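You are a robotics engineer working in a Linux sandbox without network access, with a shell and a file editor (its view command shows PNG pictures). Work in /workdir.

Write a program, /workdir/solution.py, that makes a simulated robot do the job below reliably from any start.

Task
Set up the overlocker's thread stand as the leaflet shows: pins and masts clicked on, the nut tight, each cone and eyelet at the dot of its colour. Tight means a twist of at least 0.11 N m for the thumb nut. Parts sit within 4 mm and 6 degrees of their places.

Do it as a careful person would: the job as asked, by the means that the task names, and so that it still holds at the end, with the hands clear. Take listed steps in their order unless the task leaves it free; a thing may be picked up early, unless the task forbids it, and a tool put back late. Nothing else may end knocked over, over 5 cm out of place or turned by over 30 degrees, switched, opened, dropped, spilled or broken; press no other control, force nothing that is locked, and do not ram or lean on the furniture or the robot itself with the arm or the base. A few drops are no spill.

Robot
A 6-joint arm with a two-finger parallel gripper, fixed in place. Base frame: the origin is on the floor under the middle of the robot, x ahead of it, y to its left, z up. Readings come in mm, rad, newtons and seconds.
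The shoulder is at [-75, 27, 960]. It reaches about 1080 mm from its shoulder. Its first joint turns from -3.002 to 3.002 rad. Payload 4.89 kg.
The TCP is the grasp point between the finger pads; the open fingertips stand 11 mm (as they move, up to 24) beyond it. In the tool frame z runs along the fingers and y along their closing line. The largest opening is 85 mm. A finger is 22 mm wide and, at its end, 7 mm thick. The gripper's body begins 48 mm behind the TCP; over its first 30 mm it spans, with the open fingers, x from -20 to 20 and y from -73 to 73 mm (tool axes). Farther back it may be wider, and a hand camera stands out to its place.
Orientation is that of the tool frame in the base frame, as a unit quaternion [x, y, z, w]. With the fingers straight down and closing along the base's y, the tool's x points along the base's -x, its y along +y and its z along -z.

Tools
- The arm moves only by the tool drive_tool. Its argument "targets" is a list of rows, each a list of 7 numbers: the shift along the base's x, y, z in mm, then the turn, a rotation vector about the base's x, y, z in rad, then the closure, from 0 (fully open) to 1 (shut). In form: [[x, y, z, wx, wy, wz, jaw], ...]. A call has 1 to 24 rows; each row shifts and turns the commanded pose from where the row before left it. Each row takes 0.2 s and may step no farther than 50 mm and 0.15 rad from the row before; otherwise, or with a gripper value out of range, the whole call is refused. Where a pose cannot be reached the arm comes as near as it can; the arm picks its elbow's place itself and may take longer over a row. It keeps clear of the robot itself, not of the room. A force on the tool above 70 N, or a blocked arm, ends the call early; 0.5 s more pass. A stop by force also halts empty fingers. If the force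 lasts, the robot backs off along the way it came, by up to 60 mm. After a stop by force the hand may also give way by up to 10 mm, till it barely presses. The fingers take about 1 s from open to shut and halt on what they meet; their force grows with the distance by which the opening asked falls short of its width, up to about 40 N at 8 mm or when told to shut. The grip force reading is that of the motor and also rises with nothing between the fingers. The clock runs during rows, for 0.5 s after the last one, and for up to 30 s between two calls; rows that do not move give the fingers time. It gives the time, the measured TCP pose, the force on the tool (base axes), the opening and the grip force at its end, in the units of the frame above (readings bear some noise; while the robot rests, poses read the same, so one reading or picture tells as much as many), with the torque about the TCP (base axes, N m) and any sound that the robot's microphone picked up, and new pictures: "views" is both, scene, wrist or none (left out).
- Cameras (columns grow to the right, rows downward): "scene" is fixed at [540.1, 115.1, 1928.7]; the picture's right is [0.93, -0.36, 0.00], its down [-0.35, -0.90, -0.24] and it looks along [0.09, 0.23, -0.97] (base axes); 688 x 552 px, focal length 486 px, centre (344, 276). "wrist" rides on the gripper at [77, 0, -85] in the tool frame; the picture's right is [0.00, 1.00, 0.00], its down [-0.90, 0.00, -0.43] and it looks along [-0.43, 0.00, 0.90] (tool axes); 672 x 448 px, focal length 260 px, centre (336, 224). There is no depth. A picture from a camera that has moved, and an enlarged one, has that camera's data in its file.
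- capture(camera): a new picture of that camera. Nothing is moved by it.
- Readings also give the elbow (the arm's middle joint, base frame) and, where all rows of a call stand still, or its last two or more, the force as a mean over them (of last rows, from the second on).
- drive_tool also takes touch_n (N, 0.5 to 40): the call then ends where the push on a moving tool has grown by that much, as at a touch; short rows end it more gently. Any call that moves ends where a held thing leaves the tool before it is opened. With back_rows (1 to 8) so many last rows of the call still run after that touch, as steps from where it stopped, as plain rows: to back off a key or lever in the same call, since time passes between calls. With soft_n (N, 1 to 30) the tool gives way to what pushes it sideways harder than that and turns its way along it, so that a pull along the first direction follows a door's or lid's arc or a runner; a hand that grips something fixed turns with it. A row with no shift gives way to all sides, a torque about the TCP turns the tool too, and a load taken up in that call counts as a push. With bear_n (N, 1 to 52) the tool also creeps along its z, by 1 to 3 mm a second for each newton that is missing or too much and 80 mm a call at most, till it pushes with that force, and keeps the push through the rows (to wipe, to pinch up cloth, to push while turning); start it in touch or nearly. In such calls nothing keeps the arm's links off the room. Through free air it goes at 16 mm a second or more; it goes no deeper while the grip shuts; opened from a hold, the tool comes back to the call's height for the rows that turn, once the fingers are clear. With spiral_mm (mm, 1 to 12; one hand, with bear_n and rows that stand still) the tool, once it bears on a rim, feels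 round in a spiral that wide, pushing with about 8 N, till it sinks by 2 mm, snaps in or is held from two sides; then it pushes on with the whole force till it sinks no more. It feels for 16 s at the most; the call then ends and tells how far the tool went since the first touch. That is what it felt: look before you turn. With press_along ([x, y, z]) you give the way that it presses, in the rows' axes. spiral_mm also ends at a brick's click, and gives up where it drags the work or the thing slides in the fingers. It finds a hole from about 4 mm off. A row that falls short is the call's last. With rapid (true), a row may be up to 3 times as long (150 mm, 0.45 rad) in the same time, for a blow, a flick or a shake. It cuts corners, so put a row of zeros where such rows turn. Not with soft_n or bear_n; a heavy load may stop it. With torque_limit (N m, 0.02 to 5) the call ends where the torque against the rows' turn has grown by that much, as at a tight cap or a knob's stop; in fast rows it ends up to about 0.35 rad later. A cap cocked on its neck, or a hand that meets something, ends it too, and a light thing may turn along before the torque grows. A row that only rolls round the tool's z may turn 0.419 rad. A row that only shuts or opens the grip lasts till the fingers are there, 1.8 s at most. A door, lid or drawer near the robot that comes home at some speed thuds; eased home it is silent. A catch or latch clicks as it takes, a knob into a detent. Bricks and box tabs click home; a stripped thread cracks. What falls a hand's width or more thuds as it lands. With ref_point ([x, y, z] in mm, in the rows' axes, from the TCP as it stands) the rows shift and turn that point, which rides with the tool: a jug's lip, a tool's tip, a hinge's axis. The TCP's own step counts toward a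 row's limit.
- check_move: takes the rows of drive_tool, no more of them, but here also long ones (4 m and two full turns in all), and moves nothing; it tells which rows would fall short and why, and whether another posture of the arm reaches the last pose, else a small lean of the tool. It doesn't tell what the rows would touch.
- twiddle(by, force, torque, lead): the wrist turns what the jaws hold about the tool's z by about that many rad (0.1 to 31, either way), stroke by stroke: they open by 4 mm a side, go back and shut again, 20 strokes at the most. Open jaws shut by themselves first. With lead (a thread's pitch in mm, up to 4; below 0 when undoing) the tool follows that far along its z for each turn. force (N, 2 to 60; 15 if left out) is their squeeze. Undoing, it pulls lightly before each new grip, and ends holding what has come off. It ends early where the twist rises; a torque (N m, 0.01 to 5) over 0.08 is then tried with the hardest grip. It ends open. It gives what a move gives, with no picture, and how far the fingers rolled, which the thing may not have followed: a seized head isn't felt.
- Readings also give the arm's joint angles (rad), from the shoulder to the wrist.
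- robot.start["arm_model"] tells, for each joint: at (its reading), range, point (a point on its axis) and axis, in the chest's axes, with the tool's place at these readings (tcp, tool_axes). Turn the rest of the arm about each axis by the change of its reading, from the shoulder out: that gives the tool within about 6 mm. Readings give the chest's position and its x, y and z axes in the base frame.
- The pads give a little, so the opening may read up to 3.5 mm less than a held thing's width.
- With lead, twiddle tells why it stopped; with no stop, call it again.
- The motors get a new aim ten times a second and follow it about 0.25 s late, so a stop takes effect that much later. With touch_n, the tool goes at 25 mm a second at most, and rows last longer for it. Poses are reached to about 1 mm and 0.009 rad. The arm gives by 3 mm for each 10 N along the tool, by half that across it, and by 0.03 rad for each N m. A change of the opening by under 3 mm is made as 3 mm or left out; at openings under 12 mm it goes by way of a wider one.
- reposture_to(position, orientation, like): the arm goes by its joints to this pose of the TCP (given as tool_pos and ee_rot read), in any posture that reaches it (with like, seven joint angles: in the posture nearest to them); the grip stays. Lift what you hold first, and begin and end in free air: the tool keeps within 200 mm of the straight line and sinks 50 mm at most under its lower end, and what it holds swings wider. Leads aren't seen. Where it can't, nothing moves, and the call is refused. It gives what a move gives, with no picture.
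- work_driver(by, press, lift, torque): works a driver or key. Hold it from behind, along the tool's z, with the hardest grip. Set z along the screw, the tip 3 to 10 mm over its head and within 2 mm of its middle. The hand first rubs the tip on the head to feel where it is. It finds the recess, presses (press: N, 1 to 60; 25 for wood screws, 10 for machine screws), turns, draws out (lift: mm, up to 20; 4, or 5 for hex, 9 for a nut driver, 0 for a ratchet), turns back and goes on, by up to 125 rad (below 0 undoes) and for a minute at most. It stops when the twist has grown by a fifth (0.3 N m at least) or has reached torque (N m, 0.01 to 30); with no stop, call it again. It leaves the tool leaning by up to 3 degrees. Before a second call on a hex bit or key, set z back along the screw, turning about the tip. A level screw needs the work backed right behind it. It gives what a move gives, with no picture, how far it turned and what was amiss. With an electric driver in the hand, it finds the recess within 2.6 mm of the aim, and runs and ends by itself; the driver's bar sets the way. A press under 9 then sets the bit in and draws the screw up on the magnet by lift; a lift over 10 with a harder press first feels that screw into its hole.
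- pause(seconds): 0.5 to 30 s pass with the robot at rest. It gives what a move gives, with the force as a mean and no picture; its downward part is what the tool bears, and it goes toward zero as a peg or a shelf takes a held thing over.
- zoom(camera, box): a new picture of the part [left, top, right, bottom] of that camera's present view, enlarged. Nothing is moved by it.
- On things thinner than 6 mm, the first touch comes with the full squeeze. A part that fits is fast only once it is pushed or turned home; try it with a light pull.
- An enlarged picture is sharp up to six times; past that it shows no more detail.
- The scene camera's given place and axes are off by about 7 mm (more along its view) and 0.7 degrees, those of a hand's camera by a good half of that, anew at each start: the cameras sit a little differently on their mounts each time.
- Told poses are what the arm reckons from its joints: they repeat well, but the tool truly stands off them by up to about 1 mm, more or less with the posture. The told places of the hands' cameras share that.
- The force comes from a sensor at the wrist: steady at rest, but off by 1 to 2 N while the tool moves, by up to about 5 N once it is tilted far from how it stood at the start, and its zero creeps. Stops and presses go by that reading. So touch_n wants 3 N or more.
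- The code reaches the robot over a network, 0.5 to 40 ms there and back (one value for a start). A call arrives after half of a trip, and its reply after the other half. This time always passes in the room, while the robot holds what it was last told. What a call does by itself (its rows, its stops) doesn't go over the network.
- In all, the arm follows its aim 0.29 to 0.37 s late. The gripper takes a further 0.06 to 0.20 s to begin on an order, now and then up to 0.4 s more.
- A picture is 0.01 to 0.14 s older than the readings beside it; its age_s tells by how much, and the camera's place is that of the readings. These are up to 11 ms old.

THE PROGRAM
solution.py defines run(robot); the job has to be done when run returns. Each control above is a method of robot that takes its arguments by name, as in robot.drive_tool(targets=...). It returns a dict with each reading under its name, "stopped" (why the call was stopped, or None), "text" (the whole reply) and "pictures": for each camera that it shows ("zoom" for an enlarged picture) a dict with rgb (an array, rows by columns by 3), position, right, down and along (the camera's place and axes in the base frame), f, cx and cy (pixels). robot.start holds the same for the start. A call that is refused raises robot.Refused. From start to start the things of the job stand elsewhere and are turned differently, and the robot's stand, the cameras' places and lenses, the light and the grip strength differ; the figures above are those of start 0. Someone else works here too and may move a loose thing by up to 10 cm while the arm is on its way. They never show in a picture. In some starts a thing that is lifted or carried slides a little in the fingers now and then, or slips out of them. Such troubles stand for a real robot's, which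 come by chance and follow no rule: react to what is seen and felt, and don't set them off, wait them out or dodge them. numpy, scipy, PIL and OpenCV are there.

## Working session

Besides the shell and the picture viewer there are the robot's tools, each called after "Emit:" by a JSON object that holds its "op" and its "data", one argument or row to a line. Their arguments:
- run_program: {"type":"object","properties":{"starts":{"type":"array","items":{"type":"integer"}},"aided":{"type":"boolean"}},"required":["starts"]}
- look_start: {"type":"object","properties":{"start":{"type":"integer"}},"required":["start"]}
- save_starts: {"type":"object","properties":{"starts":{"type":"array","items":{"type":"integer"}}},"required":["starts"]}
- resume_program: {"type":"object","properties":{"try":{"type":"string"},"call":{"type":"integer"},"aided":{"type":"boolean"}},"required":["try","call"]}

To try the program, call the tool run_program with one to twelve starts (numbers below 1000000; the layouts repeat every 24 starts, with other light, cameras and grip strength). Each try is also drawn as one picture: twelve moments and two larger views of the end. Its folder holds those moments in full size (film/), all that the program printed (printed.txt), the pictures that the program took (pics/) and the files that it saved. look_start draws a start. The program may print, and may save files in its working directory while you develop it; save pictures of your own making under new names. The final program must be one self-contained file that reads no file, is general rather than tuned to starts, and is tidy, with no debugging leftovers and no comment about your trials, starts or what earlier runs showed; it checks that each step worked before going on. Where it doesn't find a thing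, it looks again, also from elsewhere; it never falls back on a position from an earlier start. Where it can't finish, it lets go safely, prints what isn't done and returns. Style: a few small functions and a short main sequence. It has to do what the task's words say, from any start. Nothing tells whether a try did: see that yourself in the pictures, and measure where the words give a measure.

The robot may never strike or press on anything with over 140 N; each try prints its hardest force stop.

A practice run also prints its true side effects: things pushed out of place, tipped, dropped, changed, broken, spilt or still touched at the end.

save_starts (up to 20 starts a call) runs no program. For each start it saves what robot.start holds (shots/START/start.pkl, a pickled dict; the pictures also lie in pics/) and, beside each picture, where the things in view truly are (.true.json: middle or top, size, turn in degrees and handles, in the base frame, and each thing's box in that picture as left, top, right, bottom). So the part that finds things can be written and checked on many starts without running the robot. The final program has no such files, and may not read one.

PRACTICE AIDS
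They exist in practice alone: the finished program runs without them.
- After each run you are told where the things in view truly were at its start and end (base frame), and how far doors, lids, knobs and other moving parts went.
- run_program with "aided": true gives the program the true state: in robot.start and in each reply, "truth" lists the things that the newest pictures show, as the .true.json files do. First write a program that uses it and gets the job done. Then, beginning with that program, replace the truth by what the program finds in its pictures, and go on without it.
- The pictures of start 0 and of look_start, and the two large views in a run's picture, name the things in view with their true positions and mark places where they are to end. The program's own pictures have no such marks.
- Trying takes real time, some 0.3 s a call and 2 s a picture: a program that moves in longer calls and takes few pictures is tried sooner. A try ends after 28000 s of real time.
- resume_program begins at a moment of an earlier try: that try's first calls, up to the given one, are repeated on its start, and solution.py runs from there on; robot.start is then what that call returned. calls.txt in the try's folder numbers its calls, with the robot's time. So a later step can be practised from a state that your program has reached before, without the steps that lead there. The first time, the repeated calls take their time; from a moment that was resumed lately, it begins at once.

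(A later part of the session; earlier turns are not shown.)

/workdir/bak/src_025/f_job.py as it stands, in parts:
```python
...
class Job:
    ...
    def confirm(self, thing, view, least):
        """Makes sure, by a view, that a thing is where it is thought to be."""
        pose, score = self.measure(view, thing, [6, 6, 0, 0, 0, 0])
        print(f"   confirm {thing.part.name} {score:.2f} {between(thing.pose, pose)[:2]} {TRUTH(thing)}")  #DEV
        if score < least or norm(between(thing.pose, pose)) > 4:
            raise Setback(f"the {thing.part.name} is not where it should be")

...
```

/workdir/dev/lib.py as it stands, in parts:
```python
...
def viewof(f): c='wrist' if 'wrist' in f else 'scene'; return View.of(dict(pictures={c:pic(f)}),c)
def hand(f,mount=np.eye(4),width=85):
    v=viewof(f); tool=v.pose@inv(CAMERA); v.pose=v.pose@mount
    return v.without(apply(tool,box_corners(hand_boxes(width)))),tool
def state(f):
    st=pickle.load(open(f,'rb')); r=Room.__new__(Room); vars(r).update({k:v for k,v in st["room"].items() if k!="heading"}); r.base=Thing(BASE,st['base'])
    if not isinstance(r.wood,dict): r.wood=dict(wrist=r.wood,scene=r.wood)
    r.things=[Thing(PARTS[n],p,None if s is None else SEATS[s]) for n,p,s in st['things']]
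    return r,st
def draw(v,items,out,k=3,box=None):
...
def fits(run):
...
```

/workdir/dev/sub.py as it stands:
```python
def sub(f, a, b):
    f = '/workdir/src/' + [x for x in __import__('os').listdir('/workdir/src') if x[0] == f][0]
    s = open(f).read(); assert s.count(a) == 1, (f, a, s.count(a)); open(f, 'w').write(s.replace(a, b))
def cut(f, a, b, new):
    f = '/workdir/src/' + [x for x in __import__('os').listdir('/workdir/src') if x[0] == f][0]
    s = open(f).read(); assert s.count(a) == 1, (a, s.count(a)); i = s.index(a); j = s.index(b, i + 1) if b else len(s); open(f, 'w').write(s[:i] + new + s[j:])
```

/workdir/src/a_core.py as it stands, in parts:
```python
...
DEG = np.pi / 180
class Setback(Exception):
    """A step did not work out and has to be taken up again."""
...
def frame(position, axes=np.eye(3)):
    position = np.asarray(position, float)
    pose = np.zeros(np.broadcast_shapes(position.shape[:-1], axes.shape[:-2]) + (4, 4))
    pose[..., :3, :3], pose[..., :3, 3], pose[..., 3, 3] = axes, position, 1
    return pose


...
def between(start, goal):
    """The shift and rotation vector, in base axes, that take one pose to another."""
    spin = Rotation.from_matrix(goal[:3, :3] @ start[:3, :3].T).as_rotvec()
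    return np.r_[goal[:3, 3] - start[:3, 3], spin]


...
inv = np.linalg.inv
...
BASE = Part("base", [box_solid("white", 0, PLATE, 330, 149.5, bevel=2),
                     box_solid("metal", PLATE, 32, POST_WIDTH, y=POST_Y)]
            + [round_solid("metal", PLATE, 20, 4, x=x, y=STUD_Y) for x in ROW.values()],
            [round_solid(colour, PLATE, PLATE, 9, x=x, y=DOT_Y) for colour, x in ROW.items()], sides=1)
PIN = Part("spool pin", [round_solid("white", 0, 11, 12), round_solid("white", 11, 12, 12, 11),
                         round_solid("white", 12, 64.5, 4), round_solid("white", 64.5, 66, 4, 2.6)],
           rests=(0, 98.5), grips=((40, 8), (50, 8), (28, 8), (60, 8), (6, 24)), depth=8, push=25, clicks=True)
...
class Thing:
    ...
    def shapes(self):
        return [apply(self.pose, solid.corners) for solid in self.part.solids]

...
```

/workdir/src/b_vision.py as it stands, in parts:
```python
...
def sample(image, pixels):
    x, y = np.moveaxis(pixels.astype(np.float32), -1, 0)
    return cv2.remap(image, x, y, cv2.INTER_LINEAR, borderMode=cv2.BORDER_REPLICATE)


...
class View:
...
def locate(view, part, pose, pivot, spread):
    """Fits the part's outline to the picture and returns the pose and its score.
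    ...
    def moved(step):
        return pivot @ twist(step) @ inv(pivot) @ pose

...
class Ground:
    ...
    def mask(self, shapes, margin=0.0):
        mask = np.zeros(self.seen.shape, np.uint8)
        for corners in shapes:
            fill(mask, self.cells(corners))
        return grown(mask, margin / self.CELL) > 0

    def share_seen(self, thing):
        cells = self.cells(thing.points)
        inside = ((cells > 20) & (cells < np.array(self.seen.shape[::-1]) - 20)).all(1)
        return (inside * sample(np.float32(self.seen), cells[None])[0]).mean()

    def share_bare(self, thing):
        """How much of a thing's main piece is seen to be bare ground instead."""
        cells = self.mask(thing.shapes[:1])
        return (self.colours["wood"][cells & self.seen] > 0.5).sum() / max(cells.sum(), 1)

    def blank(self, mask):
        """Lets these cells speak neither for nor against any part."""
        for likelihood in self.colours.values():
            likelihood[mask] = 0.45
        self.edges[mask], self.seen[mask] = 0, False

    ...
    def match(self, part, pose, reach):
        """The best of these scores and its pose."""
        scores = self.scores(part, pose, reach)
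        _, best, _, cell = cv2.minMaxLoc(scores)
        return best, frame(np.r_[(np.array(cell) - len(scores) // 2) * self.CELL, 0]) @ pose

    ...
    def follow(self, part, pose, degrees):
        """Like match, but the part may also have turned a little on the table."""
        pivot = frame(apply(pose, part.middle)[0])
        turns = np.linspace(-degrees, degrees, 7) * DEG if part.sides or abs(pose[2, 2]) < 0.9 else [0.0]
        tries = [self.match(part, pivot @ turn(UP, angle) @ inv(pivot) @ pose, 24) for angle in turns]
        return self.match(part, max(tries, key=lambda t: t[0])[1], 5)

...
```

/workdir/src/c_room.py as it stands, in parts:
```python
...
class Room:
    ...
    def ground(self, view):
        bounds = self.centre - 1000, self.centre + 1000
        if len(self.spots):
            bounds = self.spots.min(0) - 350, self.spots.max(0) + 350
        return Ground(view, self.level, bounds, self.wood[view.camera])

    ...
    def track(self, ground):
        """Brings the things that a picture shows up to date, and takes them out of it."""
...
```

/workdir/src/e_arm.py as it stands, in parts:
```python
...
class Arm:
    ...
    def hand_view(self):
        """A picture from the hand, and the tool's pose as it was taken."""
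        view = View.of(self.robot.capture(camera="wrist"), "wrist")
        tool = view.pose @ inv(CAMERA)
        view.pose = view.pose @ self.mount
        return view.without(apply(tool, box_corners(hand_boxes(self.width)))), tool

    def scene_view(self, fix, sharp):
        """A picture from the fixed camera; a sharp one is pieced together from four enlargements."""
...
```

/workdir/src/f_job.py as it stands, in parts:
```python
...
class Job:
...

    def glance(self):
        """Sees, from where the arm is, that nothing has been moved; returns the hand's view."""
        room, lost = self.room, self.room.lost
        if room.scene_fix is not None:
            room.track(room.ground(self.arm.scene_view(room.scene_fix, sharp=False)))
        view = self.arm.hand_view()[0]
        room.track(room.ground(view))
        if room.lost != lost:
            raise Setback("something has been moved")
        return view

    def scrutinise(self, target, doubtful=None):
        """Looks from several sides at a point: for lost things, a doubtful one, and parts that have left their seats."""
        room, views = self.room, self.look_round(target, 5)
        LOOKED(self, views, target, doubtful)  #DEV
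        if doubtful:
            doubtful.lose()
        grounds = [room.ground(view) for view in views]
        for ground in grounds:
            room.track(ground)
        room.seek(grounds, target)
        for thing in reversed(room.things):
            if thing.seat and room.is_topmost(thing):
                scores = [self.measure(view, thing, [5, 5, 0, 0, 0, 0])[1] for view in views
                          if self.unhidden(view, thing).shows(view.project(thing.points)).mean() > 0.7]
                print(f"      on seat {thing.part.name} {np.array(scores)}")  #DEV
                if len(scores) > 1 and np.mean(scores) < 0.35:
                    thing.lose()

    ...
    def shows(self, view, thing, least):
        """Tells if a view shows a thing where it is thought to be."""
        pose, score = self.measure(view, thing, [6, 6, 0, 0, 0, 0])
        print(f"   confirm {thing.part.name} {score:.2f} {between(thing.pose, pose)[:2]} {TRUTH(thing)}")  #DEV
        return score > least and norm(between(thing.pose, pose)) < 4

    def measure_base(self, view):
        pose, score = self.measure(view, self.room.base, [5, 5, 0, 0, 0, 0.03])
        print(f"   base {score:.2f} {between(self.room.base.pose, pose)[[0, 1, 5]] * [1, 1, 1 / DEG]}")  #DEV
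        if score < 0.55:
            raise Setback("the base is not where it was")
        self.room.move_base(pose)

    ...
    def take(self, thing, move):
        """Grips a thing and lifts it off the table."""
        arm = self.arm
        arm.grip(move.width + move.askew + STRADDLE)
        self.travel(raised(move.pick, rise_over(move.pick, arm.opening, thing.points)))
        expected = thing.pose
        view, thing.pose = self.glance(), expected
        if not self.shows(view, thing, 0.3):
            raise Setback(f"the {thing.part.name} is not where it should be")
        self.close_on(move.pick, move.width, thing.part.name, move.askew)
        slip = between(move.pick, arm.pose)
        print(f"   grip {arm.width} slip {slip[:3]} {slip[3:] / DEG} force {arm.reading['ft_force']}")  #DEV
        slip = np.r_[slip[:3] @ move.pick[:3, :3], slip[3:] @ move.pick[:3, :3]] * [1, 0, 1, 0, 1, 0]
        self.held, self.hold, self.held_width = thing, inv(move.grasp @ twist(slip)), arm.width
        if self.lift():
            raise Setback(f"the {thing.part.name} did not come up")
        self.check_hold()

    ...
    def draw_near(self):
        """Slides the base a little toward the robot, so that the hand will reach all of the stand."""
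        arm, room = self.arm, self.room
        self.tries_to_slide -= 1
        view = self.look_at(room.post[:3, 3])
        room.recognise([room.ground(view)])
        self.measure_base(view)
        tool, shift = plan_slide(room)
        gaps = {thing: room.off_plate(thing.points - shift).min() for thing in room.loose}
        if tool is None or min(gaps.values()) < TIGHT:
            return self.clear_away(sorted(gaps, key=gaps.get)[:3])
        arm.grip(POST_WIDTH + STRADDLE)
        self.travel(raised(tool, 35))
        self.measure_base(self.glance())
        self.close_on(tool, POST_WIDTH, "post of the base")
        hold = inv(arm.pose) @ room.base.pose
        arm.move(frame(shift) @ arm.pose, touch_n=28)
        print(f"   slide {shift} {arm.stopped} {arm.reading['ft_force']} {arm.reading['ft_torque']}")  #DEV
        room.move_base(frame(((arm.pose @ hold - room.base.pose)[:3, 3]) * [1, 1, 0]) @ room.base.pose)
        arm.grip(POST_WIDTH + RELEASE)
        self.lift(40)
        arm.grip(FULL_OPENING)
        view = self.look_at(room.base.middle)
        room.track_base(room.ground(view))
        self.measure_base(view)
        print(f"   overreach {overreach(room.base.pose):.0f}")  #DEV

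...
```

```bash
cd /workdir; python3 - <<'E'
exec(open('/workdir/dev/lib.py').read())
r,st=state('runs/038_start47/state359.pkl')
pin=[t for t in r.loose if t.part is PIN][0]
print(st.keys(), r.scene_fix)
pin.pose=frame([6.7,-1.2,0])@pin.pose
v,tool=hand('runs/038_start47/pics/410_wrist.png',st['mount'],26)
s=viewof('runs/038_start47/pics/409_scene.png'); s.pose=r.scene_fix@s.pose
for k,w in enumerate((s,v)):
    g=r.ground(w); print(g.share_seen(pin),g.share_bare(pin),g.follow(PIN,pin.pose,6)[0])
    draw(w,[(PIN,pin.pose)],f'pics/a{k}.png',k=8 if k==0 else 3,box=True)
a=[cv2.imread(f'pics/a{k}.png') for k in (0,1)]
full=cv2.imread('runs/038_start47/pics/409_scene.png'); w=cv2.imread('runs/038_start47/pics/410_wrist.png')
H=552
cv2.imwrite('pics/m.png',np.vstack([np.hstack([cv2.resize(x,(688,H)) for x in (full,w)]),np.hstack([cv2.resize(x,(688,H)) for x in a])]))
E
```

```text
dict_keys(['room', 'base', 'mount', 'opening', 'things', 'reading']) [[  1.    -0.     0.    11.46]
 [  0.     1.     0.   -17.73]
 [  0.     0.     1.     0.  ]
 [  0.     0.     0.     1.  ]]
1.0 0.5879828326180258 0.5683025121688843
1.0 0.07352941176470588 0.8622997999191284
```

View /workdir/pics/m.png

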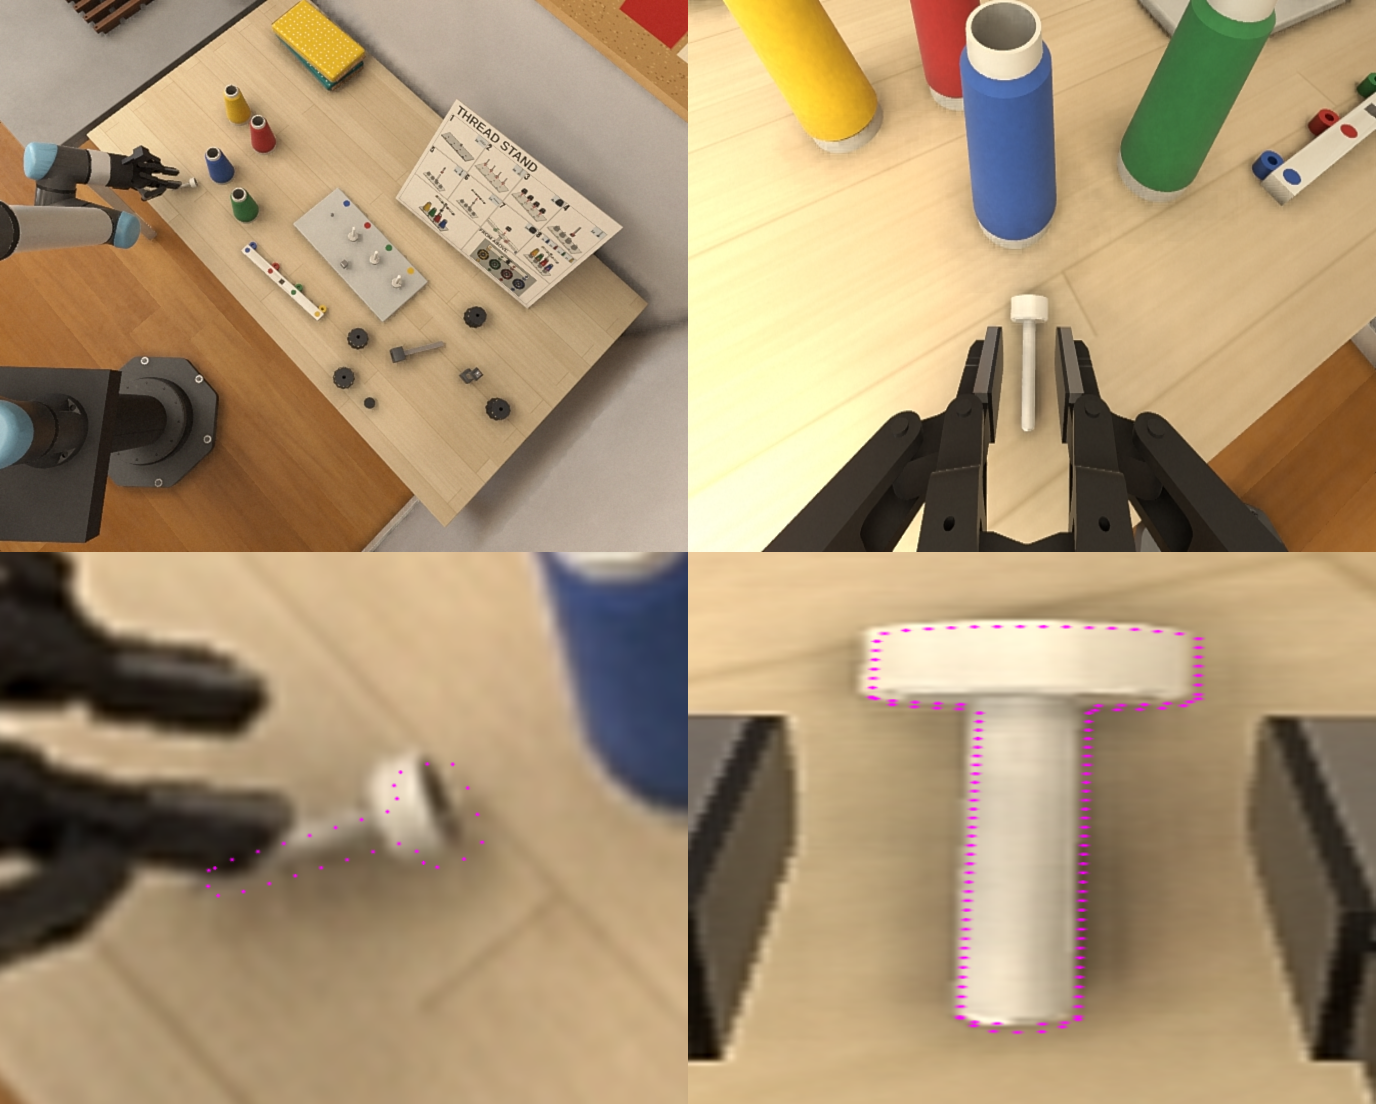

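```bash
cd /workdir; cat > /tmp/e.py <<'E'
exec(open('/workdir/dev/sub.py').read())
cut('b','    def share_bare(self, thing):','    def blank','''    def share_bare(self, thing):
        """How much of a thing's main piece is seen to be bare ground instead, allowing for the camera's error."""
        cells = np.argwhere(self.mask(thing.shapes[:1]))[:, ::-1]
        shifts = np.array(list(product((-3, 0, 3), repeat=2)))
        bare = np.uint8(self.seen & (self.colours["wood"] > 0.5))
        return sample(bare, cells + shifts[:, None]).mean(1).min() if len(cells) else 0.0

''')
cut('f','    def glance(self):','    def scrutinise','''    def confirm(self, thing):
        """Sees, from just over a thing, that neither it nor any other has been moved."""
        room, lost, expected = self.room, self.room.lost, thing.pose
        views = [self.arm.hand_view()[0]]
        if not self.shows(views[0], thing, 0.3):
            raise Setback(f"the {thing.part.name} is not where it should be")
        if room.scene_fix is not None and thing.setbacks < 3:
            views.insert(0, self.arm.scene_view(room.scene_fix, sharp=False))
        for view in views:
            room.track(room.ground(view))
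            thing.pose = expected
        if room.lost != lost:
            raise Setback("something has been moved")

''')
sub('f','''        expected = thing.pose
        view, thing.pose = self.glance(), expected
        if not self.shows(view, thing, 0.3):
            raise Setback(f"the {thing.part.name} is not where it should be")
''','''        self.confirm(thing)
''')
sub('f','''        self.measure_base(self.glance())
''','''        self.confirm(room.base)
''')
E
python3 /tmp/e.py; awk '/examine long mast/{p=1} /examine mast extension/{p=0} p' runs/038_start67/printed.txt | cut -c1-200 | grep -v -E "sighting|   fit |on seat|last:"
```

```text
   examine long mast 0.89 [ 368.72 -715.19  753.24] moved [0.  4.5 0. ] 
   plan long mast cost 278 w 12 askew 0.0 up 1 seat False lean 41->55 q [-1.15  1.17  0.77  1.57  2.19 -0.99] -> [-1.6   0.84  2.01  3.73  1.12 -0.34]
   follow guide bar 0.57 bare 0.01
   confirm long mast 0.91 [-0.03  0.41] 
   grip 12.0 slip [-0.21 -0.31  0.28] [ 0.05 -0.11 -0.24] force [-1.7, -1.6, 1.2]
   route 16 nodes of 246 least 20 lows [34 47 39 47 41 22 19 31]
Setback: the long mast did not come down on the table.
   route 3 nodes of 6 least 13 lows [13 25]
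@call 292 clock 655.7 real 959 cpu 200
   look round [ 242.81 -659.59  788.67] call 304
   follow guide bar 0.58 bare 0.01
   sought long mast 0.81 [ 242.81 -659.38  804.88] slant 0 
   settled [ 242.81 -659.38  803.67] slant 0 astray False seat False 
   follow guide bar 0.60 bare 0.01
   examine long mast 0.85 [ 242.81 -659.38  803.67] moved [0. 0. 0.] 
   plan long mast cost 6 w 12 askew 0.0 up 1 seat True lean 0->0 q [-1.5   0.64  1.56  2.2   1.57 -0.1 ] -> [-0.74  0.28  2.11  2.39  1.57  0.07]
   confirm long mast 0.84 [ 0.2  -1.52] 
   grip 12.0 slip [-0.01 -0.04 -0.02] [-0.24 -0.1  -0.18] force [-1.0, -0.5, -0.4]
   route 19 nodes of 2024 least 16 lows [35 39 42 45 47 48 49 49 49 47]
   hold 0.87 slide -1.9 55
   base 0.87 [ 2.56 -0.2  -0.14]
   touch [ 0.33 -0.22 21.66] [-1.5, 0.6, -0.2] [-0.08, -0.24, -0.01]
      bear [512.5, -232.0, 864.3] [-1.1, -1.5, 28.0] [-0.12, -0.17, 0.02] None
   pressed [ 0.43 -0.82 20.16] [-0.1, -3.8, 0.1] 
   hold 0.78 slide -9.3 56
   base 0.92 [ 0.05 -0.47  0.11]
   touch [-0.01  0.29 12.41] [-1.6, 0.1, 0.7] [-0.01, -0.23, 0.01]
      bear [511.1, -231.3, 864.9] [-3.7, 1.9, 26.1] [0.12, -0.12, 0.0] None
   pressed [ 0.99 -0.81 12.21] [-1.4, -0.4, 4.6] 
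   hold 0.75 slide 1.4 78
   base 0.89 [ 0.05  0.02 -0.06]
   touch [ 0.19 -0.16 13.37] [-1.3, -0.9, 0.0] [0.08, -0.26, 0.01]
      bear [511.3, -231.8, 864.9] [-3.1, 1.5, 28.3] [0.13, -0.11, 0.01] None
   pressed [ 0.49 -0.26 13.57] [-0.6, -0.5, 3.2] 
Setback: the long mast did not go home.
   route 12 nodes of 430 least 20 lows [ 75 103  96  55  44  32]
   down [ 0.11  0.2  -6.53]
   look round [ 544.94 -267.71  757.17] call 353
@call 360 clock 796.5 real 1125 cpu 226
   look round [ 449.87 -530.87  803.67] call 370
   base in []
   sought long mast 0.80 [ 449.04 -527.    804.38] slant 0 
   settled [ 449.04 -527.    803.67] slant 0 astray False seat False 
   base in [0.46]
   examine long mast 0.83 [ 449.04 -527.    803.67] moved [0. 0. 0.] 
   plan long mast cost 6 w 12 askew 0.0 up 1 seat True lean 0->0 q [-1.14  0.58  1.66  2.24  1.57 -0.1 ] -> [-0.74  0.28  2.1   2.38  1.57  0.08]
   confirm long mast 0.86 [ 0.59 -0.48] 
   grip 12.0 slip [ 0.04  0.21 -0.62] [-0.07 -0.36  0.34] force [-1.9, 0.2, -0.2]
   route 11 nodes of 1064 least 16 lows [36 41 45 47 48 47]
   hold 0.86 slide 0.4 55
   base 0.88 [0.04 0.02 0.12]
   touch [ 0.52 -0.43 21.62] [-0.9, -0.2, 0.2] [0.0, -0.2, 0.02]
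      bear [512.3, -232.9, 861.2] [0.1, -1.1, 27.1] [0.0, -0.27, 0.03] None
   pressed [ 0.22 -1.33 19.12] [0.1, -2.0, -0.8] 
   hold 0.86 slide -9.5 55
   base 0.90 [ 0.03  0.05 -0.19]
   touch [ 0.38  0.24 11.93] [-2.3, -0.4, 0.3] [0.04, -0.25, 0.01]
      bear [511.3, -230.7, 861.6] [-4.4, 1.7, 26.4] [0.15, -0.12, 0.01] None
   pressed [ 0.98 -0.36 11.63] [-0.4, -1.9, 1.7] 
   hold 0.67 slide -1.9 58
   base 0.91 [ 0.07 -0.3   0.  ]
   touch [-0.38 -0.07  9.75] [-2.6, 0.7, 0.5] [-0.07, -0.37, 0.0]
      bear [510.9, -231.9, 861.3] [-4.9, 2.3, 28.6] [0.04, -0.31, 0.0] None
   pressed [ 0.62 -1.27  9.55] [-1.9, -0.9, 1.9] 
Setback: the long mast did not go home.
   route 12 nodes of 440 least 25 lows [ 83 109 101  59  47  32]
   down [  0.78   0.27 -10.55]
   look round [ 545.08 -267.94  757.17] call 416
@call 423 clock 937.1 real 1293 cpu 258
   look round [ 450.47 -530.54  803.67] call 433
   base in []
   sought long mast 0.79 [ 449.64 -526.67  804.38] slant 0 
   settled [ 449.64 -526.67  803.67] slant 0 astray False seat False 
   base in [0.46]
   examine long mast 0.80 [ 449.64 -526.67  803.67] moved [0. 0. 0.] 
   plan long mast cost 6 w 12 askew 0.0 up 1 seat True lean 0->0 q [-1.14  0.58  1.66  2.24  1.57 -0.1 ] -> [-0.74  0.28  2.1   2.38  1.57  0.08]
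   confirm long mast 0.86 [ 1.07 -1.62] 
   grip 12.0 slip [-0.09  0.11  0.48] [0.06 0.1  0.11] force [-2.4, -0.3, 0.1]
   route 11 nodes of 1046 least 16 lows [30 36 41 45 47 47]
   hold 0.83 slide 1.4 55
   base 0.88 [0.02 0.36 0.02]
   touch [-0.11 -0.52 22.32] [-2.1, 0.1, 0.7] [-0.01, -0.31, 0.01]
      bear [512.5, -233.2, 861.9] [0.3, -1.6, 27.6] [0.09, -0.21, 0.01] None
   pressed [ 0.49 -1.42 20.12] [-2.0, -2.5, -0.4] 
   hold 0.91 slide -8.6 53
   base 0.86 [-0.    0.21 -0.04]
   touch [ 0.34 -0.26 13.59] [-1.9, 0.2, 1.1] [-0.02, -0.23, 0.01]
      bear [511.2, -230.3, 862.4] [-2.8, 2.6, 27.0] [0.02, -0.06, 0.0] None
   pressed [ 0.74 -0.26 13.09] [-0.5, -1.6, 2.5] 
   hold 0.77 slide -2.5 56
   base 0.94 [-0.2  -0.57  0.16]
   touch [-0.14 -0.09 10.87] [-2.1, -0.3, 1.2] [0.01, -0.32, 0.01]
      bear [510.8, -232.1, 862.4] [-3.3, 1.5, 27.1] [0.15, -0.17, 0.0] None
   pressed [-0.14 -0.49 10.77] [-0.6, -1.5, 2.9] 
Setback: the long mast did not go home.
   route 12 nodes of 417 least 21 lows [ 77 104  97  56  45  32]
   down [-0.34 -0.23 -9.33]
   look round [ 544.9  -267.94  757.17] call 478
@call 485 clock 1074.2 real 1447 cpu 289
   look round [ 449.82 -531.65  803.67] call 495
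   base in []
   sought long mast 0.80 [ 449.82 -529.11  804.88] slant 0 
   settled [ 449.82 -529.11  803.67] slant 0 astray False seat False 
   base in []
   examine long mast 0.81 [ 449.82 -529.11  803.67] moved [0. 0. 0.] 
   plan long mast cost 6 w 12 askew 0.0 up 1 seat True lean 0->0 q [-1.14  0.58  1.65  2.24  1.57 -0.09] -> [-0.74  0.28  2.1   2.38  1.57  0.08]
   confirm long mast 0.85 [ 1.01 -1.69] 
   grip 12.0 slip [ 0.63 -0.41 -0.32] [0.06 0.1  0.12] force [-2.3, -0.4, 0.2]
   route 12 nodes of 1058 least 16 lows [30 33 39 44 46 48]
   hold 0.82 slide 2.9 55
   base 0.88 [-0.17  0.28 -0.14]
   touch [ 0.09  0.03 23.95] [-2.2, -0.9, 0.7] [0.09, -0.33, 0.01]
      bear [512.0, -232.2, 861.7] [-2.2, -0.1, 25.9] [0.08, -0.24, -0.02] None
   pressed [-0.21 -0.47 20.85] [-3.0, -1.2, -0.3] 
   touch [ 0.19 -0.37 12.55] [-2.1, -0.8, -1.4] [0.01, -0.17, 0.02]
      bear [510.3, -230.7, 844.7] [-8.4, 2.0, 25.2] [-0.07, 0.02, -0.03] None
   pressed [-0.31  0.33  6.35] [-4.6, -1.8, 1.0] 
   touch [-0.51  0.13  6.25] [-3.5, -0.6, 1.2] [-0.15, -0.17, -0.01]
      bear [510.1, -230.8, 843.4] [-8.9, 2.1, 25.6] [-0.02, -0.01, 0.0] None
   pressed [-0.51  0.13  4.95] [-6.7, -0.2, 3.1] 
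   hold 0.90 slide -5.7 54
   base 0.89 [ 0.53 -0.07  0.05]
   touch [-0.83  0.12  1.72] [-2.8, 0.0, 0.6] [0.01, -0.36, -0.03]
      bear [510.1, -230.9, 844.2] [-7.2, 4.7, 26.7] [0.11, -0.14, -0.04] None
   pressed [-0.93  0.02  0.12] [-5.0, 2.4, 0.7] 
   hold 0.90 slide 0.3 57
   base 0.93 [-0.58 -0.09 -0.05]
   touch [-0.48 -0.22  1.79] [-3.3, -0.9, 0.3] [-0.06, -0.18, 0.01]
      bear [510.3, -231.1, 843.8] [-10.4, 5.4, 28.4] [0.11, -0.1, 0.01] None
   pressed [-0.18  0.08 -0.01] [-7.6, -0.3, 0.6] 
Setback: the long mast did not go home.
   route 12 nodes of 406 least 21 lows [ 78 105  98  56  45  32]
   down [ 0.24 -0.03 -2.31]
   look round [ 544.68 -267.82  757.17] call 547
@call 554 clock 1219.0 real 1634 cpu 317
   look round [ 453.34 -536.77  803.67] call 564
   base in []
   sought long mast 0.80 [ 452.51 -532.89  804.38] slant 0 
   settled [ 452.51 -532.89  803.67] slant 0 astray False seat False 
   base in []
   examine long mast 0.80 [ 452.51 -532.89  803.67] moved [0. 0. 0.] 
   plan long mast cost 6 w 12 askew 0.0 up 1 seat True lean 0->0 q [-1.14  0.59  1.64  2.23  1.57 -0.09] -> [-0.74  0.28  2.1   2.38  1.57  0.08]
   confirm long mast 0.86 [ 1.2  -1.06] 
   grip 12.0 slip [ 0.36 -0.44 -0.02] [0.06 0.1  0.08] force [-2.4, -0.5, 0.0]
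   route 12 nodes of 1170 least 16 lows [28 35 40 44 46 48]
   hold 0.86 slide 2.6 55
   base 0.93 [-0.22  0.02  0.04]
   touch [-0.23  0.53 23.13] [-3.6, 1.3, 0.9] [0.13, -0.13, -0.01]
      bear [509.1, -230.5, 841.1] [-9.3, 5.1, 24.0] [0.22, -0.13, -0.03] None
   pressed [-0.93  0.33  2.23] [-5.9, 2.4, 0.9] snap
   base 0.98 [-1.36  0.5   0.  ]
   confirm long mast 0.82 [ 0.38 -0.89] 
@call 585 clock 1301.8 real 1735 cpu 340
```

```bash
cd /workdir; awk '/examine long mast/{p=1} /examine mast extension/{p=0} p' runs/038_start66/printed.txt | cut -c1-200 | grep -v -E "sighting|   fit |on seat|last:"; grep -c "did not go home" runs/03[345]*/printed.txt | grep -v ":0"
```

```text
   examine long mast 0.91 [883.66 306.17 753.48] moved [1.5 0.  0. ] 
   plan long mast cost 298 w 12 askew 0.0 up 1 seat False lean 36->60 q [ 0.09  1.02  1.29  2.81  1.18 -0.61] -> [-0.11  0.93  1.73  3.27  0.66  2.3 ]
   confirm long mast 0.89 [0.45 1.45] 
   grip 12.0 slip [ 0.39  0.42 -0.31] [ 0.23 -0.11  0.11] force [0.2, 0.6, 0.7]
   route 10 nodes of 83 least 25 lows [36 28 48 40 46]
   down [-0.13  0.33 -0.34]
@call 290 clock 643.9 real 938 cpu 185
   examine long mast 0.87 [789.26 264.6  803.91] moved [0. 0. 0.] 
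   plan long mast cost 7 w 12 askew 0.0 up 1 seat True lean 0->0 q [0.17 0.83 1.21 2.04 1.57 0.71] -> [ 0.55  0.78  1.26  2.04  1.57 -0.16]
   follow guide bar 0.60 bare 0.10
   confirm long mast 0.85 [1.08 0.42] 
   grip 12.0 slip [-0.42 -0.72 -0.35] [ 0.05 -0.25 -0.2 ] force [-0.7, 0.6, 0.0]
   route 12 nodes of 500 least 15 lows [29 32 36 39 43 46]
   hold 0.90 slide 5.8 53
   base 0.95 [ 1.09  0.47 -0.07]
   touch [ 0.26 -0.11 26.41] [-0.2, -0.4, 1.2] [0.08, -0.11, 0.0]
      bear [633.4, 506.7, 861.3] [0.8, 1.6, 27.0] [0.02, 0.03, -0.01] None
   pressed [ 0.66  0.19 20.31] [1.9, 1.8, -0.7] 
   touch [ 0.56  0.09 11.51] [-0.5, 0.0, 1.1] [0.08, -0.29, -0.01]
      bear [631.6, 505.0, 845.9] [-5.9, -4.1, 27.4] [-0.01, -0.1, -0.02] None
   pressed [ 0.26 -0.11 10.31] [-2.1, -1.2, 6.4] 
   hold 0.93 slide -6.8 52
   base 0.92 [ 0.4  -0.55  0.01]
   touch [ 0.01 -0.15  2.78] [0.8, -1.1, -0.6] [0.02, 0.0, 0.0]
      bear [631.6, 504.2, 842.1] [-6.2, -5.5, 25.3] [0.0, 0.12, 0.01] None
   pressed [ 0.11 -0.35 -0.42] [-3.0, -3.1, 7.5] 
   touch [ 0.01 -0.35 -0.12] [-0.7, -1.2, 0.5] [0.02, -0.05, -0.01]
      bear [631.4, 504.5, 841.7] [-6.1, -4.8, 26.7] [0.02, 0.17, 0.02] None
   pressed [-0.09 -0.15 -0.72] [-2.5, -2.5, 7.2] 
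   hold 0.94 slide 1.5 55
   base 0.89 [ 0.17 -0.02 -0.04]
   touch [ 0.06 -0.35  3.29] [-0.5, 0.0, -0.4] [-0.1, 0.04, -0.01]
      bear [631.3, 504.0, 841.8] [-8.9, -6.4, 27.8] [-0.26, 0.12, 0.0] None
   pressed [-0.34 -0.65  0.89] [-4.8, -4.1, 6.6] 
Setback: the long mast did not go home.
   route 6 nodes of 27 least 25 lows [73 54 34]
   down [ 0.83 -0.22  0.29]
   look round [670.27 537.75 757.41] call 343
@call 350 clock 743.7 real 1074 cpu 196
   base in []
   examine long mast 0.88 [514.99 451.42 803.91] moved [ 1.5 -1.5  0. ] 
   plan long mast cost 6 w 12 askew 0.0 up 1 seat True lean 0->0 q [ 0.57  0.56  1.7   2.26  1.57 -0.13] -> [ 0.55  0.79  1.25  2.04  1.57 -0.16]
   confirm long mast 0.82 [0.36 0.22] 
   grip 12.0 slip [ 0.09 -0.01  0.45] [ 0.35  0.37 -0.24] force [-0.4, -0.4, -0.3]
   route 6 nodes of 98 least 13 lows [30 38 45]
   hold 0.92 slide 1.6 53
   base 0.91 [-0.21 -0.12 -0.01]
   touch [-0.29 -0.17  2.99] [-0.5, 0.4, 0.7] [-0.13, -0.05, 0.02]
      bear [631.1, 504.0, 842.5] [-8.5, -7.3, 28.1] [-0.07, 0.1, 0.05] None
   pressed [-0.29 -0.47  1.89] [-4.0, -4.2, 7.1] snap
   base 0.98 [-2.11 -0.46  0.05]
   confirm long mast 0.88 [0.85 0.43] 
@call 371 clock 783.0 real 1120 cpu 202
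```

```bash
cd /workdir; cat > dev/t67.py <<'E'
exec(open('/workdir/dev/lib.py').read())
F=[d for d in fits(sys.argv[1]) if d['part'].name==sys.argv[2] and list(d['spread'])==[0,0,14,0,0,0]]
print(F[0].keys())
ims=[]
for d in F:
    v=d['view']; print(d['call'],d['file'],round(d['score'],2), (d['out']-d['pose'])[:3,3] if 'out' in d else '')
E
python3 dev/t67.py 038_start67 "long mast"; sed -n 1,200p dev/hooks.py | grep -n -A14 "def locate"
```

```text
dict_keys(['call', 'cam', 'hidden', 'part', 'pose', 'pivot', 'spread', 'out', 'truth', 'tool', 'view', 'file'])
47:def locate(view, part, pose, pivot, spread, *a, **k):
48-    out = _locate(view, part, pose, pivot, spread, *a, **k)
49-    with open('fits.pkl', 'ab') as f:
50-        pickle.dump(dict(call=_D['calls'], cam=view.pose, hidden=zlib.compress(view.hidden.tobytes(), 1), part=part.name, pose=pose, pivot=pivot, spread=spread, out=out, truth=_D['truth']), f)
51-    return out
52-_restore = RESTORE
53-def RESTORE(job):
54-    ok = _restore(job)
55-    if ok: job.room.move_base(job.room.base.pose)
56-    return ok
57-def SETBACK(job):
58-    _D['s'] = _D.get('s', 0) + 1
59-    print('   last:', str(_D.get('last'))[:300].replace('\n', ' | '))
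60-    if _D['s'] > MAX_SETBACKS: raise SystemExit
61-_restore2 = RESTORETraceback (most recent call last):
  File "/workdir/dev/t67.py", line 6, in <module>
    v=d['view']; print(d['call'],d['file'],round(d['score'],2), (d['out']-d['pose'])[:3,3] if 'out' in d else '')
                                                 ~^^^^^^^^^
KeyError: 'score'
```

```bash
cd /workdir; cat > dev/t67.py <<'E'
exec(open('/workdir/dev/lib.py').read())
F=[d for d in fits(sys.argv[1]) if d['part'].name==sys.argv[2] and list(d['spread'])==[0,0,14,0,0,0]]
ims=[]
for k,d in enumerate(F):
    v,part,tool,e=d['view'],d['part'],d['tool'],d['pose']; out,score=d['out']
    res=[]
    for sp in ([5,0,14,0,0,0],[0,0,14,0,.1,0],[3,2,14,0,0,0]):
        p,s=locate(v,part,e,tool,sp); st=between(inv(tool)@e,inv(tool)@p); res.append(f"{s:.2f} {st[:3]} {st[4]/DEG:.1f}")
    print(d['call'],d['file'][-14:],round(score,2),(out-e)[2,3].round(1),'|',' | '.join(res))
    if k<6:
        draw(v,[(part,e),(part,out)],'/tmp/x.png',k=4,box=(270,150,400,330)); ims.append(cv2.imread('/tmp/x.png'))
while len(ims)<6: ims.append(0*ims[0])
cv2.imwrite('pics/m.png',np.vstack([np.hstack(ims[:3]),np.hstack(ims[3:6])]))
E
python3 dev/t67.py 038_start66 "long mast";  python3 dev/t67.py 038_start67 "long mast"
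```

```text
301 /336_wrist.png 0.9 5.8 | 0.93 [-1.8   0.   -0.58] 0.0 | 0.93 [-1.95  0.   -0.52] -1.3 | 0.94 [-1.98 -0.23 -0.08] 0.0
310 /345_wrist.png 0.93 -6.8 | 0.94 [0.72 0.   4.51] 0.0 | 0.93 [0.84 0.   4.34] 0.6 | 0.95 [ 0.55 -0.32  5.02] 0.0
320 /356_wrist.png 0.94 1.5 | 0.93 [ 0.15  0.   -1.97] 0.0 | 0.93 [ 0.19  0.   -2.06] 0.1 | 0.94 [-0.02 -0.25 -1.48] 0.0
361 /398_wrist.png 0.92 1.6 | 0.92 [ 0.05  0.   -1.71] 0.0 | 0.92 [ 0.05  0.   -1.71] 0.0 | 0.94 [-0.63 -0.4   0.34] 0.0
316 /351_wrist.png 0.87 -1.9 | 0.90 [-1.15  0.    4.03] 0.0 | 0.91 [-1.21  0.    4.08] -0.8 | 0.90 [-1.13  0.03  3.98] 0.0
323 /358_wrist.png 0.78 -9.3 | 0.92 [ 2.77 -0.    1.17] 0.0 | 0.94 [2.79 0.   1.86] 1.8 | 0.92 [ 2.76 -0.07  1.21] 0.0
331 /366_wrist.png 0.75 1.4 | 0.88 [ 4.64  0.   -8.89] 0.0 | 0.89 [ 4.82 -0.   -8.33] 2.8 | 0.88 [ 4.63 -0.   -8.88] 0.0
382 /420_wrist.png 0.86 0.4 | 0.88 [-0.74  0.    1.09] -0.0 | 0.87 [-0.75  0.    1.01] -0.5 | 0.88 [-0.72 -0.03  1.06] -0.0
388 /426_wrist.png 0.86 -9.5 | 0.94 [3.   0.   0.93] -0.0 | 0.95 [ 3.22 -0.    0.9 ] 2.1 | 0.94 [ 2.99 -0.02  0.93] -0.0
395 /433_wrist.png 0.67 -1.9 | 0.91 [ 4.39  0.   -8.64] 0.0 | 0.92 [ 4.76  0.   -8.82] 2.8 | 0.91 [ 4.38  0.1  -8.59] 0.0
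445 /485_wrist.png 0.83 1.4 | 0.86 [-1.37  0.    0.87] -0.0 | 0.87 [-1.44 -0.    0.96] -0.9 | 0.86 [-1.33  0.07  0.79] -0.0
451 /491_wrist.png 0.91 -8.6 | 0.92 [2.4  0.   2.11] -0.0 | 0.94 [2.57 0.   2.07] 1.7 | 0.92 [ 2.39 -0.04  2.16] -0.0
457 /497_wrist.png 0.77 -2.5 | 0.90 [ 3.23  0.   -6.84] -0.0 | 0.91 [ 3.46 -0.   -6.88] 2.1 | 0.90 [ 3.21 -0.04 -6.77] -0.0
507 /548_wrist.png 0.82 2.9 | 0.86 [-1.78 -0.    1.15] -0.0 | 0.86 [-1.87 -0.    1.02] -1.2 | 0.86 [-1.77  0.01  1.13] -0.0
520 /561_wrist.png 0.9 -5.7 | 0.90 [ 0.8  -0.    3.59] 0.0 | 0.89 [ 0.88 -0.    3.52] 0.6 | 0.91 [ 0.71 -0.15  3.84] 0.0
526 /567_wrist.png 0.9 0.3 | 0.90 [ 0.69 -0.   -2.03] 0.0 | 0.90 [ 0.76 -0.   -2.08] 0.5 | 0.90 [ 0.68  0.   -2.  ] 0.0
576 /618_wrist.png 0.86 2.6 | 0.87 [-1.5   0.    1.01] -0.0 | 0.89 [-1.53  0.    0.91] -1.0 | 0.87 [-1.49  0.08  0.97] -0.0
```

View /workdir/pics/m.png

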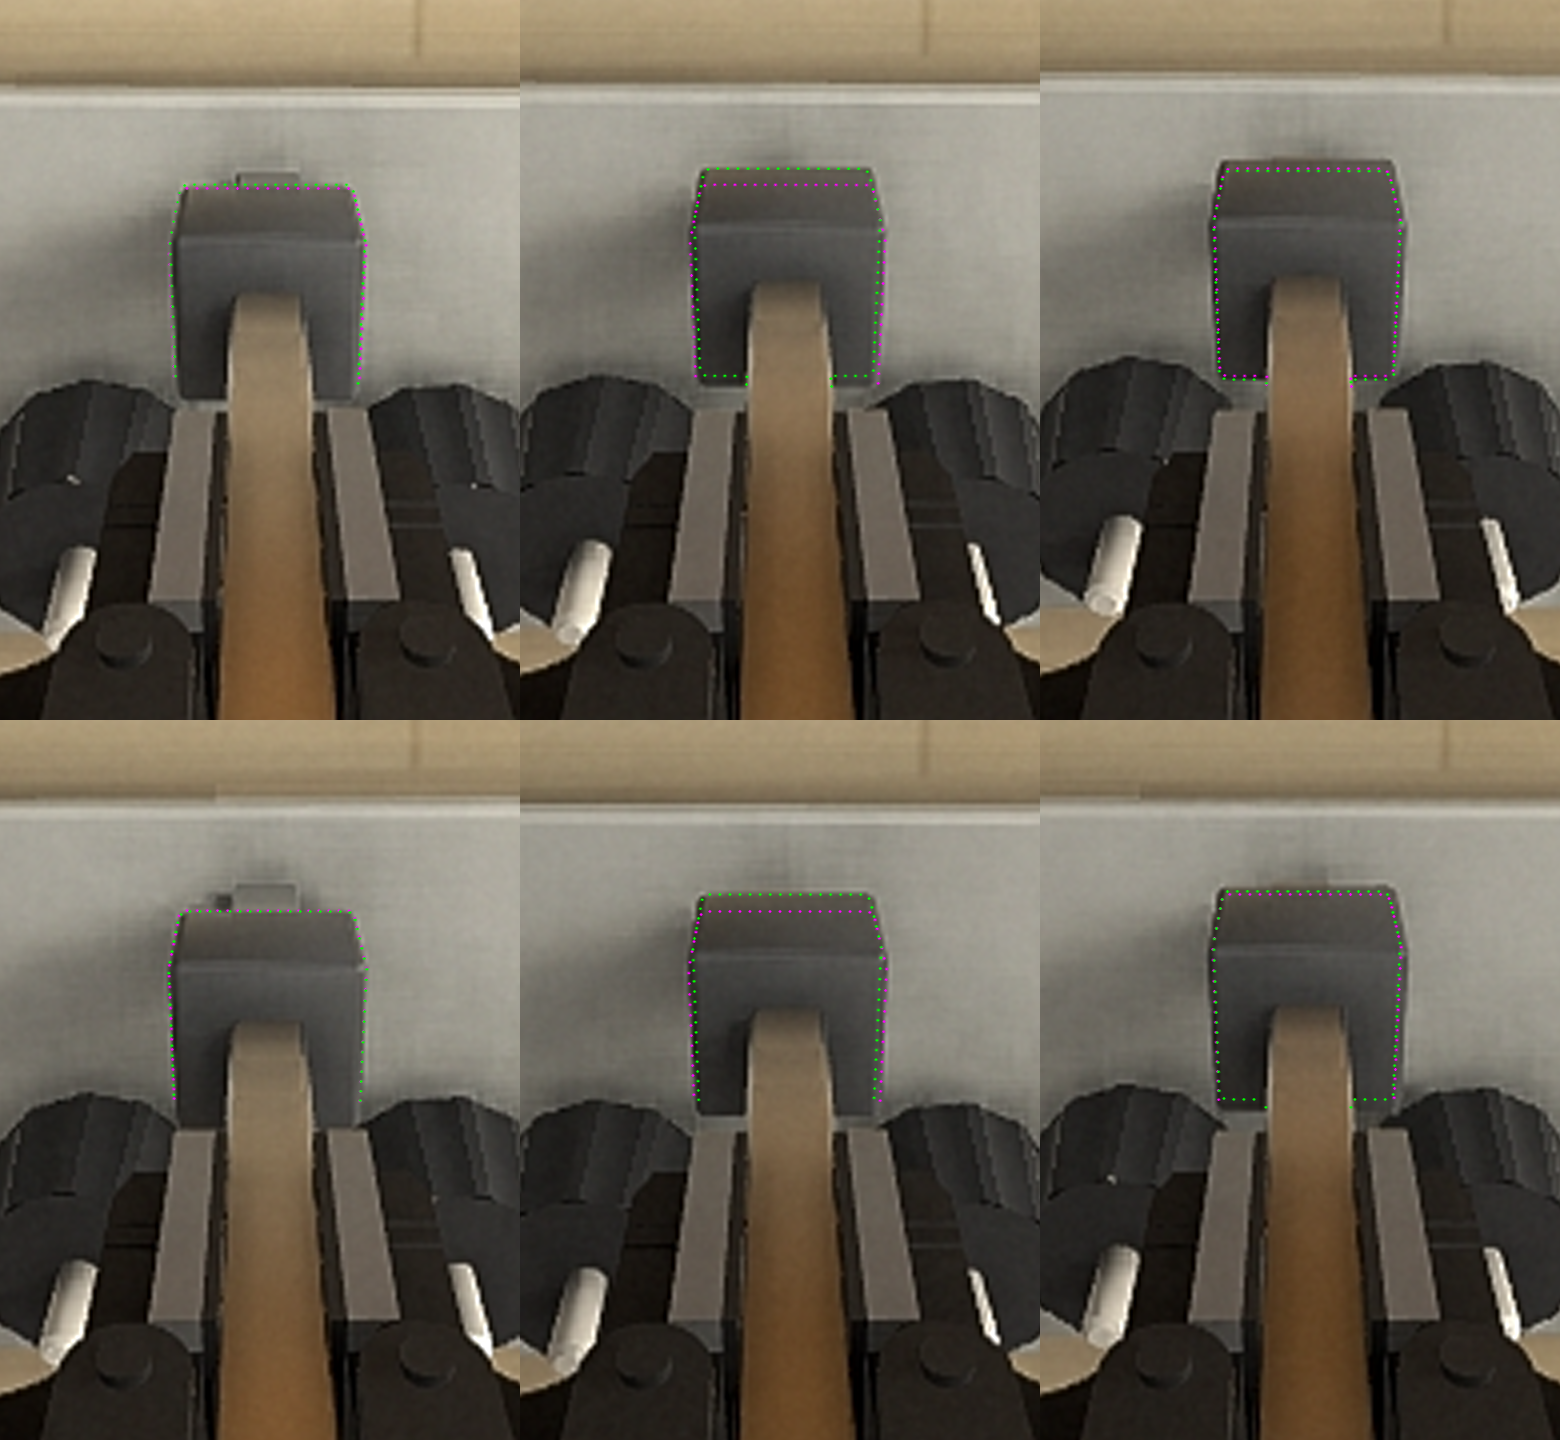

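```bash
cd /workdir; cat > dev/hoverstat.py <<'E'
import re,glob,numpy as np,collections
R=collections.defaultdict(list)
for f in sorted(glob.glob('runs/03[3458]_*/printed.txt')):
    L=open(f).read().split('\n'); part=None
    for i,l in enumerate(L):
        m=re.match(r'   plan (.*) cost',l)
        if m: part=m.group(1); part='cone' if part.endswith(' cone') else part; first=True
        if l.startswith('   hold ') and first:
            first=False
            b=re.match(r'   base (\S+) \[(.*)\]',L[i+1])
            if not b: continue
            v=np.array(b.group(2).split(),float); sl=float(l.split()[3])
            t=[x for x in L[i+2:i+4] if x.startswith('   touch')]
            tz=float(t[0].split('[')[1].split(']')[0].split()[2]) if t else np.nan
            R[part].append((np.hypot(*v[:2]),float(b.group(1)),sl,tz,f[5:16]))
for p,r in R.items():
    a=np.array([x[:4] for x in r]); print(p,len(r),'shift pct',np.percentile(a[:,0],[50,80,95,100]).round(2),'score',np.percentile(a[:,1],[0,10,50]).round(2),'slide',np.percentile(a[:,2],[0,5,50,95,100]).round(1))
for p in ('long mast','mast extension','guide bar','thumb nut'):
    print(p); print('  ',' '.join(f"{x[4][9:]}:{x[0]:.1f}/{x[2]:.0f}/{x[3]:.0f}" for x in R[p]))
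E
python3 dev/hoverstat.py
```

```text
spool pin 121 shift pct [0.56 0.85 1.37 1.96] score [0.82 0.94 0.98] slide [-2.6 -1.6 -0.5  0.2  0.5]
cone holder 113 shift pct [0.61 1.01 1.45 2.01] score [0.27 0.82 0.97] slide [-4.2 -1.5 -0.4  0.4  0.6]
long mast 33 shift pct [0.52 1.42 2.09 2.57] score [0.84 0.87 0.97] slide [-12.6  -6.6   0.4   3.7   5.8]
mast extension 28 shift pct [0.68 0.86 1.08 1.25] score [0.94 0.96 0.98] slide [-7.2 -3.2 -1.4  0.   0.3]
guide bar 28 shift pct [0.59 1.32 1.49 1.74] score [0.86 0.88 0.94] slide [-3.4 -2.5 -0.2  0.8  1.6]
thumb nut 26 shift pct [0.7  1.45 1.75 1.81] score [0.95 0.97 0.98] slide [-3.2 -1.8 -0.9  0.1  0.2]
cone 100 shift pct [0.54 0.94 1.34 2.46] score [0.72 0.92 0.96] slide [-7.4 -1.4 -0.2  0.4  0.9]
long mast
   13:1.9/5/6 14:0.5/-0/1 15:0.3/0/20 16:0.6/-2/17 17:1.6/-0/1 18:0.7/-3/21 19:2.4/-0/19 20:0.5/-2/-1 21:0.4/-2/-1 22:0.6/-0/1 23:1.9/-1/-0 36:0.4/3/4 41:0.2/1/3 83:0.3/2/21 37:1.8/-12/-0 38:0.4/-2/-1 40:0.5/2/3 42:1.4/2/22 60:1.5/-1/1 63:0.5/3/22 65:0.2/-13/2 45:0.9/1/20 46:0.1/-1/1 66:1.2/6/26 66:0.2/2/3 67:2.6/-2/22 67:0.0/0/22 67:0.4/1/22 67:0.3/3/24 67:0.2/3/23 84:0.4/0/2 87:0.9/-0/21 89:0.6/2/3
mast extension
   13:0.7/-0/20 14:0.2/-2/20 15:0.7/-2/-0 16:0.9/-1/20 17:1.0/-2/-0 18:0.7/-1/-0 19:1.3/-2/19 20:0.1/-3/18 21:0.6/-1/0 22:0.7/-2/19 23:0.2/-1/21 36:0.9/0/2 41:0.1/-1/-0 83:0.8/-1/0 37:0.7/-7/-1 38:0.2/-1/20 40:0.8/-2/19 42:0.2/-0/1 60:0.5/-2/-1 63:0.7/-4/21 65:0.6/-1/1 45:0.5/-1/19 46:0.7/-1/0 66:1.0/0/21 67:0.3/-1/19 84:0.6/-1/0 87:1.1/-2/-0 89:0.2/-2/19
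guide bar
   13:0.4/-1/-1 14:0.7/0/1 15:0.4/-1/0 16:1.2/-0/9 17:1.5/1/11 18:1.4/-0/-0 19:0.8/-2/-2 20:0.4/-1/-0 21:0.6/-0/0 22:0.9/0/10 23:0.5/1/1 36:0.6/0/1 41:1.7/0/10 83:0.3/-0/9 37:1.4/-3/-1 38:1.4/-2/8 40:0.4/0/0 42:0.1/0/0 60:1.4/-1/-1 63:0.8/0/12 65:0.6/-0/10 45:0.1/1/1 46:0.2/-1/-1 66:0.4/2/2 67:0.3/-3/-0 84:0.1/-1/-0 87:0.5/-1/-0 89:1.3/-0/-0
thumb nut
   13:0.8/-1/-0 14:0.2/-1/-1 16:0.7/-2/-2 18:0.8/-1/-1 19:1.8/-3/-3 20:0.4/-2/1 21:0.3/-1/-1 22:0.6/-1/-1 23:1.4/-0/5 36:0.4/-0/0 41:1.1/-1/-1 83:0.3/-1/-1 37:1.7/-1/-1 38:0.6/-2/-2 40:0.2/0/5 42:0.9/-0/-0 60:0.7/-2/4 63:0.5/-0/5 65:0.9/-0/-0 45:0.3/-1/-1 46:0.3/-1/4 66:0.8/0/0 67:1.6/-1/4 84:0.3/-1/-1 87:1.7/0/0 89:1.8/-1/-1
```

```bash
cd /workdir; cat > dev/t67b.py <<'E'
exec(open('/workdir/dev/lib.py').read())
F=[d for d in fits('038_start67') if d['part'] is BASE and d['call']==316]
d=F[0]; print(d['file'],len(F))
draw(d['view'],[(BASE,d['pose']),(BASE,d['out'][0])],'/tmp/x.png',k=2)
draw(d['view'],[(BASE,d['pose']),(BASE,d['out'][0])],'/tmp/y.png',k=8,box=(170,150,338,200))
cv2.imwrite('pics/m.png',np.vstack([cv2.imread('/tmp/x.png'),cv2.imread('/tmp/y.png')]))
E
python3 dev/t67b.py
```

```text
runs/038_start67/pics/351_wrist.png 1
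```

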